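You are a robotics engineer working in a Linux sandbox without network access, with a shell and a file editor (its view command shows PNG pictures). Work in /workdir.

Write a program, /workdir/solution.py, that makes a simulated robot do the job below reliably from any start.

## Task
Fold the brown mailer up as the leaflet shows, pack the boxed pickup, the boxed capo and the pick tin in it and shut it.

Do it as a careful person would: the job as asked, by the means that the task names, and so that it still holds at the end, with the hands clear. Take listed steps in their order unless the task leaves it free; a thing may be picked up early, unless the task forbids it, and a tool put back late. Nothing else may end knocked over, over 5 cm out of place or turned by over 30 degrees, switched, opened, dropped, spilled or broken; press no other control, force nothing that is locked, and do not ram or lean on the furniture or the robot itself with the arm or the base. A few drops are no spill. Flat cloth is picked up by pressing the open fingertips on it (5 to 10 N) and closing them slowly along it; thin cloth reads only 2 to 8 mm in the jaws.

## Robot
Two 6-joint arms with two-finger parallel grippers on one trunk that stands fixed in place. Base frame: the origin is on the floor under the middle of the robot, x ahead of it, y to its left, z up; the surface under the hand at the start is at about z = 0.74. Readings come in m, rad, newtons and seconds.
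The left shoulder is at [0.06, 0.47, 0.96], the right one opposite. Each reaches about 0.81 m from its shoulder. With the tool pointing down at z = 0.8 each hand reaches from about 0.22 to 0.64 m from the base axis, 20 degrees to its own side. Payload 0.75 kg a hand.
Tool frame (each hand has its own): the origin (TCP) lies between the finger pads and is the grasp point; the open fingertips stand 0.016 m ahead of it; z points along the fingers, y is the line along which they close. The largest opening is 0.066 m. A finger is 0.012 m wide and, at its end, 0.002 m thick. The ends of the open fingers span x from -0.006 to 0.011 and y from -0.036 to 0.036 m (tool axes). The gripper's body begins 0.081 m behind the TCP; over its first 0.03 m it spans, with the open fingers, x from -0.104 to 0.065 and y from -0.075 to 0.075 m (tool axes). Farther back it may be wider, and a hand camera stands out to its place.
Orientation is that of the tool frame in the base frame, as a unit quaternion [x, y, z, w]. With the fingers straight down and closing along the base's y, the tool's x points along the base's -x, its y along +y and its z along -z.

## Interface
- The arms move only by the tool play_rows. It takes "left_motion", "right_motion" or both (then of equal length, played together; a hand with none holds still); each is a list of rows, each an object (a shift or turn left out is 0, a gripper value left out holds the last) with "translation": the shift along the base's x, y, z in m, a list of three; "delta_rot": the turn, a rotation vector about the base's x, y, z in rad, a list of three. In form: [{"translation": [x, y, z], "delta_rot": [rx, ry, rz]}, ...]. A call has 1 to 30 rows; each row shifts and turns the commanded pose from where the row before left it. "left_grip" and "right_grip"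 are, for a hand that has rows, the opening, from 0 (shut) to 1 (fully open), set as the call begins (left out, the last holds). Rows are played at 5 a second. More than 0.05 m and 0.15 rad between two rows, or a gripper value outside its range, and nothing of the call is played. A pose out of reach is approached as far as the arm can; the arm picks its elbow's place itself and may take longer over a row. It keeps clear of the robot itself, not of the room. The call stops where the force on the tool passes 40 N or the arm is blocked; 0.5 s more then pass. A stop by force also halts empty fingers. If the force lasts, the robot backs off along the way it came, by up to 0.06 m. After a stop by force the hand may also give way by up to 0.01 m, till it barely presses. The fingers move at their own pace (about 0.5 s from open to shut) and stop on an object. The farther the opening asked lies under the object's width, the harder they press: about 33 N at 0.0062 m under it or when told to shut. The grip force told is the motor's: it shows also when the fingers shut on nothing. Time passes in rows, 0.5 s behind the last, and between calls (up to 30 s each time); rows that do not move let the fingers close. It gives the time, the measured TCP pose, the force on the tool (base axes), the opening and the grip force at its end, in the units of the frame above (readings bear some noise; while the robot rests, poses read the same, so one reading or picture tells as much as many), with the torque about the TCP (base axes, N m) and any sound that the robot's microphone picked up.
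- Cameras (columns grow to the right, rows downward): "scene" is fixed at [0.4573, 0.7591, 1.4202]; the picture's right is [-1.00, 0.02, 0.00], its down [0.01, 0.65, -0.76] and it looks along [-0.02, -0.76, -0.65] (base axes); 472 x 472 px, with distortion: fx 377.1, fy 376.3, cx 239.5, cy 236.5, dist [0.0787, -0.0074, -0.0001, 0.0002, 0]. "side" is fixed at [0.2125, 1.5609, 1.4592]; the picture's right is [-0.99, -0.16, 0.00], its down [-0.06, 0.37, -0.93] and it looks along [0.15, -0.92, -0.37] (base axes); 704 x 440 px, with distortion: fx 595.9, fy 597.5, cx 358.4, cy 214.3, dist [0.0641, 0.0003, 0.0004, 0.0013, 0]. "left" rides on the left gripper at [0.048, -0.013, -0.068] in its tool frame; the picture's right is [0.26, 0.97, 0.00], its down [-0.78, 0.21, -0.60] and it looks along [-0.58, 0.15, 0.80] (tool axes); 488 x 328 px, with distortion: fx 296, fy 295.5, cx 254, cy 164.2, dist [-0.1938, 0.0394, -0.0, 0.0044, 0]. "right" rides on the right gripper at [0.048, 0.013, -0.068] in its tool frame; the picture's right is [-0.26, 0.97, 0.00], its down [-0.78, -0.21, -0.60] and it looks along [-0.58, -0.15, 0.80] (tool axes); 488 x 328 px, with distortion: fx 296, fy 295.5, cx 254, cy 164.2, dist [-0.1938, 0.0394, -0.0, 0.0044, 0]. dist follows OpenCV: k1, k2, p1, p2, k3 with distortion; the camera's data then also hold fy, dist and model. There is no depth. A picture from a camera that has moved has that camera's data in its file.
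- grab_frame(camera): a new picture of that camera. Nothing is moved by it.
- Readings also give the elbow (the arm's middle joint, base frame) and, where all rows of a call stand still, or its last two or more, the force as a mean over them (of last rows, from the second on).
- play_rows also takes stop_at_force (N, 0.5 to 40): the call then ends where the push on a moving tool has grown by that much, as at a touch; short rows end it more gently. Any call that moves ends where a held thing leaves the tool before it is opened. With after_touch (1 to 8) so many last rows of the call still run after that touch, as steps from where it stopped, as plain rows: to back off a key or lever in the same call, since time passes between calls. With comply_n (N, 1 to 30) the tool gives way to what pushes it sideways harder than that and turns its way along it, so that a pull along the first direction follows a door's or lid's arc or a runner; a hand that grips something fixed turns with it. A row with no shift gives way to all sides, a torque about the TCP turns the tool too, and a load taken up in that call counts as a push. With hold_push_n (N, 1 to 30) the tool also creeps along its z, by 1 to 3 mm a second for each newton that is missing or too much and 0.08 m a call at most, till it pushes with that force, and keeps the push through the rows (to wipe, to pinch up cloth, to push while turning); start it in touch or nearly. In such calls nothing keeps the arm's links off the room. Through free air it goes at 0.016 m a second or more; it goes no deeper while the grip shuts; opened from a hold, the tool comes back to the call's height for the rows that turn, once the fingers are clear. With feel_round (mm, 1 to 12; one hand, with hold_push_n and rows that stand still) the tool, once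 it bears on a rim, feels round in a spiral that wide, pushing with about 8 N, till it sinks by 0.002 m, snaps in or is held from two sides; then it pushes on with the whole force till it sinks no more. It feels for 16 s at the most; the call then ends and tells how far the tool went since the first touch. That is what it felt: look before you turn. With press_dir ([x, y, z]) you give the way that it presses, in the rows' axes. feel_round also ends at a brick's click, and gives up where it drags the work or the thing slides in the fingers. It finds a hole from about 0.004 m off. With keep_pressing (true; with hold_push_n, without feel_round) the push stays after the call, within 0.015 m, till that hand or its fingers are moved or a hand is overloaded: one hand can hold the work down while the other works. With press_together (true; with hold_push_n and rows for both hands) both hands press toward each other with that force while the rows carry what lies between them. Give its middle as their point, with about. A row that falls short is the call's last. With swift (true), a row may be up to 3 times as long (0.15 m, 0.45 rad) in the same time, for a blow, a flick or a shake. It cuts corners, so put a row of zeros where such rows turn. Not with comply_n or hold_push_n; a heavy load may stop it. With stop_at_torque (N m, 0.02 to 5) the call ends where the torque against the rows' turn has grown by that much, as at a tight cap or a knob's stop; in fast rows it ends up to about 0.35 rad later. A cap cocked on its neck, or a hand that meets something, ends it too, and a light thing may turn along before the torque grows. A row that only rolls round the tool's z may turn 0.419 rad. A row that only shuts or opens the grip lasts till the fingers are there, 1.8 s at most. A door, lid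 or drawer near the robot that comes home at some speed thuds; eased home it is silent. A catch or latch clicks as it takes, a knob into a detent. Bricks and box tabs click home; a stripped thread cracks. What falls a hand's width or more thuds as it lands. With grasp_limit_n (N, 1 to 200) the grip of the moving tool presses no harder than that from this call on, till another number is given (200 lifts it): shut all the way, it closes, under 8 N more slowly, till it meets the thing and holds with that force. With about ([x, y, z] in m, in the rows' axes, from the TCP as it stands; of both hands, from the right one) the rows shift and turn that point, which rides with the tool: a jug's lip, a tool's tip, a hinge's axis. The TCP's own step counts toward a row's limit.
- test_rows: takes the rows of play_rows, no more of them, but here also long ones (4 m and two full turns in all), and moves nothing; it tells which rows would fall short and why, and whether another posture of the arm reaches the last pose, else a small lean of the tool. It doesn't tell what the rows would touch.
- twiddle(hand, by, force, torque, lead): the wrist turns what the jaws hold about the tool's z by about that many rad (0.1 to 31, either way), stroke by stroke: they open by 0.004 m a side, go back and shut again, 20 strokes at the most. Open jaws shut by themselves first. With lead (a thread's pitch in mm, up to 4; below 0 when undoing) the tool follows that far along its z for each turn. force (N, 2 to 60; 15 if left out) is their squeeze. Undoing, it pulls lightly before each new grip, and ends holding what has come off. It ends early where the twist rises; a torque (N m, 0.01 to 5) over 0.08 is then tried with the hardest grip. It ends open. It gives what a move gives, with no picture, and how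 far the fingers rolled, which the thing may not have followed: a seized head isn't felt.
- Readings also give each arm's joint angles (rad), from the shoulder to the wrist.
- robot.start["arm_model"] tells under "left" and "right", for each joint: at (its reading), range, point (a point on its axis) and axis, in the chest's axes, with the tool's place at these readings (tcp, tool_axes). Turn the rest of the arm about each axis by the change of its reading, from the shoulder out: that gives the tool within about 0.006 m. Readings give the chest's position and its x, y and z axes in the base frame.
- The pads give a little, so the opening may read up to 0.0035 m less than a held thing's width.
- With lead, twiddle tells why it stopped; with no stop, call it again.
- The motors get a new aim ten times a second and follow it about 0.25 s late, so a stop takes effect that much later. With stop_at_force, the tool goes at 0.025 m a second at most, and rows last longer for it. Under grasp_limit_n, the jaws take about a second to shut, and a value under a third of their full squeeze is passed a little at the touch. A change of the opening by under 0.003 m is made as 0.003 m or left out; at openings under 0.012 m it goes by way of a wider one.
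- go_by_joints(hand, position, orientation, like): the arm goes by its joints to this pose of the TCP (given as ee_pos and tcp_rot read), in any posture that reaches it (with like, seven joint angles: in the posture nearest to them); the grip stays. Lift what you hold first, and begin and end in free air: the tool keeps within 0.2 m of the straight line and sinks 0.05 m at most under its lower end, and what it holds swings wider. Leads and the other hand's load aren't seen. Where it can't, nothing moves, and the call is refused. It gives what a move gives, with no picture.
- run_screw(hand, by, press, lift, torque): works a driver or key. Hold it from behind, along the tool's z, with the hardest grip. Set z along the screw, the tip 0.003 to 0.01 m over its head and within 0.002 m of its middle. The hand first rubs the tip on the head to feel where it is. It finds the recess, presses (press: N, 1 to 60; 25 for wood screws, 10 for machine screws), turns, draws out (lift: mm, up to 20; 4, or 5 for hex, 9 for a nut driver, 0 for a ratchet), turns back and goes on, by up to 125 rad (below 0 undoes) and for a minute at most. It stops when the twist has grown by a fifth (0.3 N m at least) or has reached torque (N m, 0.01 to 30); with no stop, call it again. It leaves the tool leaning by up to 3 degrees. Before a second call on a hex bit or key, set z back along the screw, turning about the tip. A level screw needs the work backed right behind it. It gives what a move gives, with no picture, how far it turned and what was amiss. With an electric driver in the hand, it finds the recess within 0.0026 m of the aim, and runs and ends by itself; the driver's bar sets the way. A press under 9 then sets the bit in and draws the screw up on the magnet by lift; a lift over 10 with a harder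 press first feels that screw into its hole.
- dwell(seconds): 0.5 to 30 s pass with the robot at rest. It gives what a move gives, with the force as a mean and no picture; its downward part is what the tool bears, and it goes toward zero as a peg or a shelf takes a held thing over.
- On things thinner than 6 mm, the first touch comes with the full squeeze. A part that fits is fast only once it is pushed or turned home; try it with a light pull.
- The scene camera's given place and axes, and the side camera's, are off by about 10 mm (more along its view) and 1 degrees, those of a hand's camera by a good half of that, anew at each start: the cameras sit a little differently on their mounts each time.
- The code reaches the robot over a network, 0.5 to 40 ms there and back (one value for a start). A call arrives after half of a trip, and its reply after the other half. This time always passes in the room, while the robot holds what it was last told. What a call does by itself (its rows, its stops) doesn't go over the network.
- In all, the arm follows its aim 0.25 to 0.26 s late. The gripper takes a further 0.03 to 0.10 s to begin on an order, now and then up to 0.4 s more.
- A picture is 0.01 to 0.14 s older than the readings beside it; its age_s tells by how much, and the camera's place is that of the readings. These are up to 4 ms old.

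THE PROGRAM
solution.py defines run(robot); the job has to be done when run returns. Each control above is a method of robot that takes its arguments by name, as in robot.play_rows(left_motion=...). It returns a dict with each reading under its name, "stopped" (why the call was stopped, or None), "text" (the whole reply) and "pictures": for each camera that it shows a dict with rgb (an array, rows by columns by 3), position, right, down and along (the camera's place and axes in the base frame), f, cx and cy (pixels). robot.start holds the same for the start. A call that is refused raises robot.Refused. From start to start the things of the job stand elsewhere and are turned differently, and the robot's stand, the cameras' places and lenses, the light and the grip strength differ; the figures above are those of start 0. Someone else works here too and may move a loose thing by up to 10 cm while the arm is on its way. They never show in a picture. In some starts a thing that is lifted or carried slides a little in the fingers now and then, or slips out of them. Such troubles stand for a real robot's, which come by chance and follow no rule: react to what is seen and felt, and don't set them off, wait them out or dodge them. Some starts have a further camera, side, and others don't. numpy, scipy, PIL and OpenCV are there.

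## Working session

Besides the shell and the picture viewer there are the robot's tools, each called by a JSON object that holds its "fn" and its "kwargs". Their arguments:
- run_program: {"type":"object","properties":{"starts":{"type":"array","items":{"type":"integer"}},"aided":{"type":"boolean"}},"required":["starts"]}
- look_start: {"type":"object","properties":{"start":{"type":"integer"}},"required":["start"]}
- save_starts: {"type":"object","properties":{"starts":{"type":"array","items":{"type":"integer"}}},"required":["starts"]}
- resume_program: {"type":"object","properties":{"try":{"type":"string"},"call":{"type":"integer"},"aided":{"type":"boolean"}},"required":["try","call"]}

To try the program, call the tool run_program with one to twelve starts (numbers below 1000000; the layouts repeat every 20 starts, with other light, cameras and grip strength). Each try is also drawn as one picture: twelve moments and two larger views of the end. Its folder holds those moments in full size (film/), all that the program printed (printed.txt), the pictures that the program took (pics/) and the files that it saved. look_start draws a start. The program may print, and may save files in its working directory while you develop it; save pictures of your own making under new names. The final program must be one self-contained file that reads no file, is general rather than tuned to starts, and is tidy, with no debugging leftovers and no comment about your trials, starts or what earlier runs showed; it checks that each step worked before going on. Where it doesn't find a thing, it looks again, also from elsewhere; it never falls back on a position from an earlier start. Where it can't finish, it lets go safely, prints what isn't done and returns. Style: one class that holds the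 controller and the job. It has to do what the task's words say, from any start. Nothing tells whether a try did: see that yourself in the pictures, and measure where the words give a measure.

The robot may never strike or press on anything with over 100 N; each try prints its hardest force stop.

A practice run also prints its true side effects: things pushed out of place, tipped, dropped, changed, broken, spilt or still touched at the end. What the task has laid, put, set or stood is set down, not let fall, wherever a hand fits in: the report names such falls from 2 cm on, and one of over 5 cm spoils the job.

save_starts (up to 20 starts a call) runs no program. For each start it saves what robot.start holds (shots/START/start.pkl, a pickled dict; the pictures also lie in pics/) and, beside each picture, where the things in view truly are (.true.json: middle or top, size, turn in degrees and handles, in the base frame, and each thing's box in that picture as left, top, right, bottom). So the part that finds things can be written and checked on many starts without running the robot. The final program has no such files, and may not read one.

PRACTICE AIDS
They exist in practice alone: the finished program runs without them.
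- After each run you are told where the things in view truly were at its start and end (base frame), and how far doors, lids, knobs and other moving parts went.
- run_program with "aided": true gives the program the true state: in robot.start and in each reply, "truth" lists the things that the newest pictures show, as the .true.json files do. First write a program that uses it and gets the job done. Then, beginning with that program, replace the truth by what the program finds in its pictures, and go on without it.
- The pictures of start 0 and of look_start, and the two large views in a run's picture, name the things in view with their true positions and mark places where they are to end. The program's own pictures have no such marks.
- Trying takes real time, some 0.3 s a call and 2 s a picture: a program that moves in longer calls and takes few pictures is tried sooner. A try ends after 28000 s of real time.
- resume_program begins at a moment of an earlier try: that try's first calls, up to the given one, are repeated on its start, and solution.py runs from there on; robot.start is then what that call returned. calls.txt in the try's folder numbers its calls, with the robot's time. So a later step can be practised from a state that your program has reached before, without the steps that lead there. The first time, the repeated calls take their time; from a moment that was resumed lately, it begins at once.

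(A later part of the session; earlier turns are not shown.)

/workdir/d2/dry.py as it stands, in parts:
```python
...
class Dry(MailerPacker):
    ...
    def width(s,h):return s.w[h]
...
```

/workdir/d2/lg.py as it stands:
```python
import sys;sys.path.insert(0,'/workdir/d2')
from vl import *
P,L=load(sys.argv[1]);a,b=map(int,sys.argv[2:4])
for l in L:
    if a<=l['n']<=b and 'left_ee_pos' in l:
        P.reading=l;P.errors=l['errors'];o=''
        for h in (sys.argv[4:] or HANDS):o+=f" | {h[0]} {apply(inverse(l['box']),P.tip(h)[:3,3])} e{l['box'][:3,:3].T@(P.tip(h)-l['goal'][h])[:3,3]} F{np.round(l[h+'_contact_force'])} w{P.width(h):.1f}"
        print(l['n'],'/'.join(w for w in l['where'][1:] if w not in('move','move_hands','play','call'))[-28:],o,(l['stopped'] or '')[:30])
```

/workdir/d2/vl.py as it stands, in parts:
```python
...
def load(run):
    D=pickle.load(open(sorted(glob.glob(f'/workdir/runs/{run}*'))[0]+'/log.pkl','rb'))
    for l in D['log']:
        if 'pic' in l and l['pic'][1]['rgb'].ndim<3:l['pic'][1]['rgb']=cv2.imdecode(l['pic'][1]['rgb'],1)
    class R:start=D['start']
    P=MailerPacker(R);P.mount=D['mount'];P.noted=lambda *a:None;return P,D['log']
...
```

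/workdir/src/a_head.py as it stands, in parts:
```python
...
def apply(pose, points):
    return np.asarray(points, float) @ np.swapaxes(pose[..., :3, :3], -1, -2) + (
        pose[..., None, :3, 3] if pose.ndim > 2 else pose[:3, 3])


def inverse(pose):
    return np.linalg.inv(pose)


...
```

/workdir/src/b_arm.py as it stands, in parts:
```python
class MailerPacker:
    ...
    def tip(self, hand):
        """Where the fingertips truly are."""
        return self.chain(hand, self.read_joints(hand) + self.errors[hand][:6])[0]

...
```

```bash
cd /workdir; sed -n '/TROUBLE/,$p' runs/069_start307/out.txt | cut -c1-170 | grep -v "light:\|rock:" | head -50; grep -h WRONG runs/069*/out.txt | cut -c1-120 | wc -l; for s in 302 303 304 305 309 310 311 313 316 318 319; do grep -H "WRONG\|TROUBLE" runs/069_start$s/out.txt | cut -c15-125 | sed 's/out.txt://' | head -7; done | grep -v "right wing panel"
```

```text
TROUBLE 666 the inner wall did not come home ['right_side', 'roll', 'latch']
669 trouble: box[1. 7. 4.]  w2.0 e[-6. -1. -4.] w19.5 e[-1.  6.  9.]
682 look l1 202:0.80 e[2.2 0.4 1. ] d1.4 F=-1(0)~2 B=76(78)~2 RO=47(85)~12 RT=-3(67)~12
686 LOST left 2 [-2.2 -0.4 -1. ]
686 LOST left 1 [-2.2 -0.4 -1. ]
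690 look l2 290:0.79 e[1.  1.  1.1] d1.1 F=-0(0)~1 B=76(78)~1 RO=47(85)~12 RT=-3(67)~12
694 LOST left 3 [-1.  -1.  -1.1]
694 LOST left 1 [-1.  -1.  -1.1]
698 LOST left 3 [-1.  -1.  -1.1]
698 look l1 243:0.72 e[1.7 2.1 1.1] d1.9 F=-0(0)~1 B=78(78)~2 LT=98(91)~2 RO=38(85)~12 RT=56(67)~12
703 look l3 112:0.93 e[0.6 0.8 1. ] d0.9 F=-0(0)~1 B=76(78)~1 RO=53(85)~3 RT=-2(67)~12
WRONG 703 False {'right outer': 85, 'right top': 104} {'right outer': 53, 'right top': -2} [1. 1. 1.]
709 pinch: box[1. 1. 1.] B=78 RO=85 RT=67 RI=37 F=86 w2.0 e[-1.  1. -1.]
712 back up: box[-0.  1.  1.] B=92 w2.1 e[-2. -2. -3.]
718 LOST right 1 [1. 2. 2.]
722 look r1 241:0.70 e[-0.9  1.  -0.2] d1.5 B=89(92)~1 RT=104(67)~5
726 back up: box[1. 0. 0.]  w2.1 e[-3. -1. -2.]
731 straddle: box[2. 1. 1.] RO=49 RT=83 RI=32 RFE=86 w64.5 e[17.  8. 12.]
733 upright: box[1. 1. 1.] RO=51 RFE=93 w64.9 e[-0.  5. 21.]
740 rolled: box[3. 6. 3.] RT=76 RI=40 RFE=95 w22.6 e[-8. 17. 44.]
742 shut: box[3. 6. 3.] RO=48 RT=79 RI=38 RFE=84 w12.5 e[-7. 17. 47.]
747 shut: box[3. 6. 3.]  w10.7 e[-7. 16. 47.]
752 shut: box[3. 6. 3.]  w8.3 e[-8. 15. 47.]
755 f4.0: box[3. 6. 3.] RT=72 RI=46 w8.5 e[-9. 15. 46.]
757 f5.5: box[3. 6. 3.] RT=70 RI=49 w8.5 e[-9. 15. 46.]
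759 f7.0: box[3. 6. 3.]  w8.5 e[-9. 15. 46.]
761 f8.5: box[3. 4. 3.]  w8.2 e[-8. 14. 46.]
763 f10.0: box[3. 4. 2.]  w8.1 e[-8. 13. 46.]
765 f11.5: box[3. 4. 2.]  w8.1 e[-8. 14. 46.]
Trouble in rolling the right side wall: the arm was stopped: stopped in row 2 (right hand): the force on the tool passed its limit at 40 N (the readings are from after th
TROUBLE 766 the arm was stopped: stopped in row 2 (right hand): the force on the tool passed its limit at 40 N (the readings are from after the stop); the commanded pose 
769 trouble: box[3. 4. 3.] RT=73 RI=45 w2.1 e[0. 0. 0.] w16.3 e[0. 0. 0.]
783 look l1 305:0.93 e[-0.2  1.4 -0. ] d1.3 F=1(0)~1 B=49(49)~1 LT=99(91)~2 RO=59(46)~7 RT=99(73)~5
788 look l2 247:0.98 e[-0.8  0.5 -0.1] d0.9 F=1(0)~0 B=49(49)~1 LT=98(91)~1 RO=45(46)~1 RT=102(73)~3
793 pinch: box[0. 1. 0.] B=49 RBE=91 LBE=90 RI=36 F=87 RFE=88 w2.0 e[-2. -1. -0.]
800 look r1 156:0.97 e[-0.4 -0.8  0.3] d1.2 RT=105(73)~2
806 look r1 172:0.90 e[0.5 0.5 0.3] d1.4 F=0(0)~1 B=47(49)~2 RT=105(73)~3
811 pinch: box[ 1. -1. -0.]  w2.0 e[ 0. -1. -0.]
814 back up: box[2. 4. 3.] B=91 LBE=87 w2.1 e[-1. -5. -2.]
818 look r1 106:0.88 e[-0.1  0.8  0.6] d1.8 B=91(92)~1 RT=103(73)~2
822 back up: box[-0.  3.  0.]  w2.1 e[-3. -3. -3.]
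827 straddle: box[-0.  3.  0.]  w65.7 e[-1. -0.  0.]
829 upright: box[0. 5. 1.] tilt2 RO=71 RT=71 LO=2 w66.0 e[17.  2. -1.]
836 rolled: box[-0.  9.  3.] RO=85 RT=-2 RI=127 RFE=90 w38.7 e[-2. 10. 27.]
838 shut: box[-0.  9.  3.]  w36.0 e[-5.  8. 28.]
845 shut: box[0. 9. 3.] RT=12 RI=116 w32.6 e[-2. 11. 30.]
852 shut: box[0. 9. 4.] RT=20 RI=110 w29.3 e[ 0. 12. 33.]
859 shut: box[0. 9. 4.]  w26.5 e[ 2. 13. 35.]
866 shut: box[0. 9. 4.]  w23.4 e[ 4. 14. 37.]
873 shut: box[ 0. 11.  4.]  w21.3 e[ 4. 16. 38.]
20
302/TROUBLE 838 the boxed pickup is not in the hand ['pack', 'pick', 'check_held']
302/WRONG 864 boxed pickup None
302/TROUBLE 865 the right hand cannot reach [626. -61. 803.] ['pack', 'pick', 'travel', 'move']
302/WRONG 887 boxed pickup None
302/TROUBLE 889 the right hand cannot reach [626. -61. 803.] ['pack', 'pick', 'travel', 'move']
304/TROUBLE 1149 the lid panel stands at 77 degrees ['lid', 'expect']
304/TROUBLE 1198 the arm was stopped: stopped in row 3 (left hand): the force on the tool passed its li
304/TROUBLE 1245 the arm was stopped: stopped in row 4 (left hand): the force on the tool passed its li
305/TROUBLE 1057 the lid panel stands at 81 degrees ['lid', 'expect']
305/TROUBLE 1112 the lid panel stands at 83 degrees ['lid', 'expect']
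305/WRONG 1166 False {} {} [-13.   3.   1.]
305/TROUBLE 1166 the lid panel stands at 85 degrees ['lid', 'expect']
309/WRONG 1013 False {} {} [13.  1.  0.]
309/WRONG 1062 False {'right wing': 10} {'right wing': 111} [-0. -1. -0.]
309/TROUBLE 1154 the lid panel stands at 82 degrees ['lid', 'expect']
309/TROUBLE 1200 the arm was stopped: stopped in row 4 (left hand): the force on the tool passed its li
309/TROUBLE 1246 the arm was stopped: stopped in row 4 (left hand): the force on the tool passed its li
310/TROUBLE 325 the edge did not come up ['right_back_ear', 'fold_up', 'fold_flat', 'catch_edge']
310/WRONG 739 False {} {} [8. 7. 2.]
310/WRONG 1070 False {} {} [22.  1. -0.]
310/TROUBLE 1216 the lid panel stands at 82 degrees ['lid', 'expect']
310/TROUBLE 1263 the arm was stopped: stopped in row 3 (left hand): the force on the tool passed its li
310/TROUBLE 1323 the arm was stopped: stopped in row 4 (left hand): the force on the tool passed its li
311/TROUBLE 968 the right hand cannot reach [ 390.  -35. 1024.] ['clear_hands', 'let_go', 'move', 'move
311/TROUBLE 974 the right hand cannot reach [ 391.  -35. 1019.] ['clear_hands', 'let_go', 'move', 'move
313/WRONG 1088 False {'lid': 91} {'lid': 74} [-0. -1. -0.]
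316/WRONG 695 False {'right outer': 33} {'right outer': 21} [ 1. -1.  1.]
316/WRONG 737 False {'right top': 61, 'right inner': 119} {'right top': 90, 'right inner': 90} [ 2. -2.
316/WRONG 826 False {'right outer': 52, 'right top': 34, 'right inner': 80} {'right outer': 78, 'right 
316/WRONG 841 False {'right outer': 0} {'right outer': 52} [-2. -1.  0.]
316/WRONG 856 False {'right top': 0} {'right top': 37} [-3. -1.  0.]
316/TROUBLE 856 the mailer does not come along ['pack', 'bring_by_wall', 'bring']
316/WRONG 1048 False {'right outer': 28, 'right back ear': 127} {'right outer': 0, 'right back ear': 94
319/TROUBLE 666 the arm was stopped: stopped in row 23 (left hand): the arm was blocked; the commanded 
319/WRONG 684 False {'left front ear': 66} {'left front ear': -1} [1. 0. 0.]
319/TROUBLE 1160 the lid panel stands at 82 degrees ['lid', 'expect']
319/TROUBLE 1206 the arm was stopped: stopped in row 4 (left hand): the force on the tool passed its li
319/TROUBLE 1254 the arm was stopped: stopped in row 3 (left hand): the force on the tool passed its li
```

```bash
cd /workdir; sed -n '/CHECK 8/,/CHECK 9/p' runs/069_start319/out.txt | cut -c1-170; python d2/lg.py 069_start319 660 666 | cut -c1-220;  sed -n '/CHECK 8/,/CHECK 10/p' runs/069_start310/out.txt | grep -E "look|LOST|WRONG|CHECK|pinch"| cut -c1-170; python d2/dry.py 9 9; for s in 302 303 304 305 309 310 311 313 318; do sed -n '/CHECK 8/,/CHECK 9/p' runs/069_start$s/out.txt | grep -E "top:|free:" | cut -c1-90 | tr '\n' '|'; echo; done
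```

```text
CHECK 8 639 t=1046 [406. 151. -50.] RO=90 B=91 RBE=90 RT=84 F=84 RFE=90 RI=96 LBE=88 LT=91 LI=6 LFE=-10
646 look l1 171:0.75 e[ 5.5 -3.6  0.1] d1.5 LBE=95(88)~5 LT=101(91)~1
653 look l1 204:0.80 e[2.2 6.4 0.6] d1.2 LBE=95(88)~5
660 look l1 240:0.82 e[ 3.8  0.3 -0.2] d1.3 LBE=95(88)~5
665 pinch: box[-2. -4.  0.] tilt3 B=90 F=84 LO=0 w2.0 e[-2.  2. -2.]
Trouble in folding the left front ear: the arm was stopped: stopped in row 23 (left hand): the arm was blocked; the commanded pose is now the measured one.
TROUBLE 666 the arm was stopped: stopped in row 23 (left hand): the arm was blocked; the commanded pose is now the measured one ['left_front_ear', 'swing', 'turn', 'move'
669 trouble: box[ 6.  6. -7.] tilt2 LFE=127 w3.7 e[0. 0. 0.] w8.6 e[0. 0. 0.]
684 look l1 226:0.98 e[0.8 0.1 0.5] d1.4 LFE=-1(66)~1 RFE=81(90)~2
WRONG 684 False {'left front ear': 66} {'left front ear': -1} [1. 0. 0.]
689 pinch: box[ 4.  1. -0.] RT=87 F=88 RI=94 LFE=66 w8.6 e[ 0.  0. -2.]
696 look l1 207:0.99 e[0.4 1.3 0.5] d1.3 RFE=81(90)~5
701 pinch: box[ 0. -1. -0.]  w1.8 e[-1. -0. -1.]
703 top: box[ 3.  1. -0.] F=86 LFE=144 w2.2 e[-3.  6.  1.]
708 free: box[ 3.  0. -0.] LFE=84 w24.9 e[ 1.  1. -1.]
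CHECK 9 709 t=1162 [441. 108. -60.] RO=90 B=90 RBE=90 RT=87 F=85 RFE=90 RI=94 LBE=88 LT=91 LI=6 LFE=84
661 front_ear/swing/pinch/travel  | l [-133.7  -82.1  108.9] e[-0.7 -0.5 -1.1] F[-5.  7.  2.] w66.0 | r [ 94.7 -10.4  34.4] e[3.4 0.5 2.9] F[ 7. 12. -7.] w8.1 
662 front_ear/swing/pinch/travel  | l [-134.9  -81.    80.5] e[-1.9  0.7 -3.2] F[-1.  1.  4.] w40.0 | r [ 94.7 -10.4  34.7] e[3.4 0.5 3.2] F[ 7. 10. -6.] w8.1 
663 left_front_ear/swing/pinch  | l [-139.2  -75.3   43.5] e[-0.6  0.2 -1.1] F[ 1. -1.  4.] w40.0 | r [ 94.6 -10.5  34.9] e[3.4 0.4 3.4] F[ 7. 10. -7.] w8.1 
664 left_front_ear/swing/pinch  | l [-140.2  -73.4   42.9] e[-1.7  2.  -1.7] F[-1.  2.  4.] w2.0 | r [ 94.5 -11.6  34.5] e[ 3.2 -0.7  3. ] F[ 2.  3. -7.] w8.1 
666 left_front_ear/swing/turn  | l [-76.3 -17.8  44.7] e[-9.1 23.7 -2.2] F[ 2. -3. -1.] w3.7 | r [ 99.9 -12.6  34.2] e[ 8.6 -1.7  2.7] F[-0.  1.  2.] w8.6 stopped in row 23 (left hand):
CHECK 8 725 t=1136 [403. 151. -51.] RO=90 F=86 B=87 RFE=90 RBE=90 RT=70 RI=110 LFE=-14 LBE=88 LT=91 LI=7
732 look l1 158:0.99 e[ 1.9  3.4 -0.2] d1.3 LT=98(91)~0 RBE=100(90)~5 RT=90(71)~5
739 look l1 213:0.72 e[8.5 6.5 2. ] d1.5 LT=100(91)~1 RBE=100(90)~5 RT=90(71)~5
WRONG 739 False {} {} [8. 7. 2.]
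744 pinch: box[ 0. -1.  1.] tilt1 B=83 w2.0 e[-3.  1. -2.]
CHECK 9 752 t=1185 [438. 109. -60.] RO=90 F=83 B=83 RFE=90 RBE=90 RT=72 RI=108 LFE=86 LBE=88 LT=91 LI=7
760 look l1 112:0.98 e[2.  0.8 1. ] d1.2 LT=98(91)~1 RBE=100(90)~5 RO=83(90)~2 RT=90(73)~5
765 pinch: box[ 1. -2. -1.] tilt1  w1.8 e[-2. -1. -1.]
775 look l1 228:0.93 e[0.8 2.2 0.8] d1.4 LO=38(40)~1 LT=70(66)~1 RBE=100(90)~5 RO=83(90)~5 RT=90(73)~5
823 look r1 236:0.95 e[-1.3  0.   0.4] d1.1 LT=90(80)~5 RBE=100(90)~5 RT=90(83)~5
CHECK 10 824 t=1288 [ 426.  111. -106.] RO=90 F=89 B=89 RFE=90 RBE=90 RT=83 RI=97 LO=90 LFE=90 LBE=90 LT=80 LI=99
calls 434
714 top: box[ 1.  3. -3.] tilt3 F=83 LFE=138 w3.7 e[-6. 10. -3.]|719 free: box[-2. -1. -1.] tilt3 RI=107 RT=73 LFE=81 w25.2 e[-1. -0. -1.]|
679 top: box[-3. -3.  0.] F=84 LFE=145 w2.0 e[-4.  5.  2.]|684 free: box[-1. -4.  0.] LFE=85 w24.9 e[-3.  0.  1.]|
687 top: box[-1.  3. -1.] tilt2 LFE=145 w2.6 e[-3.  6. -2.]|692 free: box[0. 3. 0.] tilt2 RT=73 F=85 LFE=86 w25.0 e[-0. -1. -1.]|
663 top: box[ 1.  2. -2.] tilt2 F=84 LFE=139 w3.1 e[-3.  9.  1.]|668 free: box[-2. -1. -1.] tilt1 RT=72 LFE=82 w24.9 e[0. 2. 1.]|
690 top: box[-1. -2. -1.] tilt1 LFE=142 w3.0 e[-2.  6. -1.]|695 free: box[-2. -3.  1.] tilt1 RT=74 RI=106 LFE=85 w25.0 e[ 1. -1. -2.]|
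746 top: box[-2.  1. -1.] tilt2 LFE=145 w2.7 e[-3.  5. -1.]|751 free: box[-2.  0. -1.] tilt1 RT=72 RI=108 LFE=86 w25.0 e[-2. -2. -4.]|
619 top: box[3. 5. 0.] tilt1 F=84 LFE=144 w2.5 e[1. 9. 1.]|624 free: box[-1.  3.  0.] tilt1 LFE=85 w24.9 e[2. 2. 1.]|
649 top: box[ 1. -2. -3.] tilt2 F=86 LFE=141 w2.6 e[-4.  4. -1.]|654 free: box[-2. -5. -2.] tilt2 LFE=83 RI=107 RT=73 w24.9 e[-1. -2. -1.]|
664 top: box[ 1. -1. -1.] tilt1 LFE=143 w2.6 e[-1.  6. -0.]|669 free: box[ 1. -2. -1.] tilt1 LFE=85 w24.8 e[-1. -1. -1.]|
```

```bash
cd /workdir; cat > tmp/l1.py <<'E'
import sys;sys.path.insert(0,'/workdir/d2')
from vl import *
for s,h in [a.split(':') for a in sys.argv[1:]]:
    P,L=load(s);o=[];now={}
    for l in L:
        for t in l.get('truth') or []:
            if 'now' in t:now[t['name'][13:]]=t['now']
        if 'latch' in l['where'] and h+'_side' in l['where'] and 'left_ee_pos' in l:
            P.reading=l;P.errors=l['errors'];p=apply(inverse(l['box']),P.tip(h)[:3,3])
            o.append(f"{p[2]:.0f}/w{P.width(h):.1f}/g{l[h+'_gripper_force']:.0f}/F{l[h+'_contact_force'][2]:.0f}/T{now.get(h+' wall top',0):.0f}")
    print(s,h,' '.join(o[-15:]))
E
python tmp/l1.py 069_start319:right 069_start303:left 069_start318:left 069_start311:left 069_start303:right 069_start305:right 069_start305:left 069_start310:left
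```

```text
069_start319 right 43/w12.8/g8/F8/T72 43/w12.8/g6/F6/T72 43/w8.8/g23/F6/T70 43/w8.8/g23/F7/T70 43/w8.8/g22/F11/T70 43/w8.8/g23/F12/T70 43/w8.8/g23/F14/T70 42/w8.8/g22/F15/T70 42/w8.8/g23/F18/T70 42/w8.8/g23/F19/T70 43/w8.8/g22/F20/T71 42/w8.8/g23/F22/T75 11/w10.1/g6/F12/T83 18/w9.9/g6/F-12/T83 19/w9.0/g33/F-14/T83
069_start303 left 35/w14.2/g7/F9/T74 35/w8.4/g22/F11/T71 35/w8.4/g22/F10/T71 35/w8.4/g22/F10/T72 35/w8.4/g22/F14/T72 34/w8.4/g22/F11/T73 34/w8.4/g22/F14/T74 34/w8.4/g22/F13/T74 34/w8.4/g22/F17/T75 34/w8.4/g23/F16/T78 34/w8.4/g23/F18/T79 33/w8.4/g22/F20/T80 33/w8.4/g23/F20/T81 34/w8.4/g23/F-3/T81 34/w8.4/g22/F-3/T81
069_start318 left 35/w13.9/g6/F9/T74 35/w8.3/g21/F8/T71 35/w8.3/g21/F8/T71 35/w8.3/g22/F9/T71 35/w8.3/g21/F13/T72 35/w8.3/g21/F14/T72 35/w8.3/g22/F16/T73 35/w8.5/g22/F16/T73 35/w8.5/g22/F16/T76 34/w8.5/g22/F17/T79 34/w8.7/g22/F18/T80 34/w8.5/g21/F23/T81 34/w8.7/g22/F23/T81 35/w8.5/g22/F-3/T82 35/w8.5/g21/F-3/T82
069_start311 left 38/w14.9/g6/F8/T76 38/w13.4/g30/F8/T73 38/w14.2/g7/F7/T74 38/w14.2/g7/F9/T74 38/w9.0/g23/F8/T69 37/w9.5/g7/F7/T69 36/w9.9/g6/F6/T69 34/w9.9/g6/F8/T69 33/w9.8/g6/F10/T69 30/w10.0/g6/F8/T69 28/w9.9/g7/F8/T69 27/w9.8/g6/F8/T69 23/w9.5/g6/F7/T79 30/w9.2/g4/F-8/T80 31/w8.4/g31/F-8/T80
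069_start303 right 40/w20.3/g7/F9/T96 40/w19.7/g30/F9/T96 40/w14.2/g33/F-4/T77 40/w14.8/g7/F-3/T77 40/w15.1/g7/F9/T77 40/w13.3/g33/F10/T74 40/w13.9/g7/F9/T74 40/w13.9/g7/F9/T74 39/w8.4/g33/F9/T70 39/w9.0/g7/F8/T70 35/w9.3/g6/F10/T70 30/w9.9/g8/F11/T70 26/w9.3/g6/F9/T70 26/w9.3/g5/F-10/T70 27/w8.4/g33/F-10/T70
069_start305 right 42/w15.0/g20/F-0/T81 42/w15.4/g6/F-1/T80 41/w15.8/g7/F8/T80 41/w14.7/g33/F9/T79 41/w9.2/g33/F0/T69 41/w10.3/g8/F1/T69 40/w9.7/g4/F7/T70 40/w8.4/g33/F6/T70 40/w9.0/g8/F8/T70 37/w9.5/g6/F8/T70 33/w9.7/g6/F10/T70 29/w9.7/g7/F9/T70 20/w9.7/g5/F8/T70 23/w9.5/g5/F-9/T70 25/w8.6/g33/F-10/T70
069_start305 left 35/w19.4/g33/F11/T91 36/w13.9/g32/F-0/T76 36/w14.3/g7/F0/T76 35/w15.0/g7/F10/T76 35/w8.4/g27/F8/T70 34/w9.0/g7/F7/T78 33/w9.0/g6/F8/T80 32/w9.2/g7/F11/T80 28/w9.2/g6/F8/T80 29/w9.0/g6/F-7/T80 29/w8.4/g33/F-6/T80
069_start310 left 34/w19.2/g27/F3/T88 35/w12.7/g33/F-4/T72 35/w13.3/g8/F-5/T72 34/w13.3/g8/F8/T72 34/w8.3/g26/F9/T70 33/w9.0/g6/F6/T79 32/w9.2/g7/F7/T80 30/w9.4/g7/F7/T80 29/w9.2/g6/F8/T80 26/w9.4/g8/F10/T80 27/w9.1/g6/F-7/T80 28/w8.3/g33/F-7/T80
```

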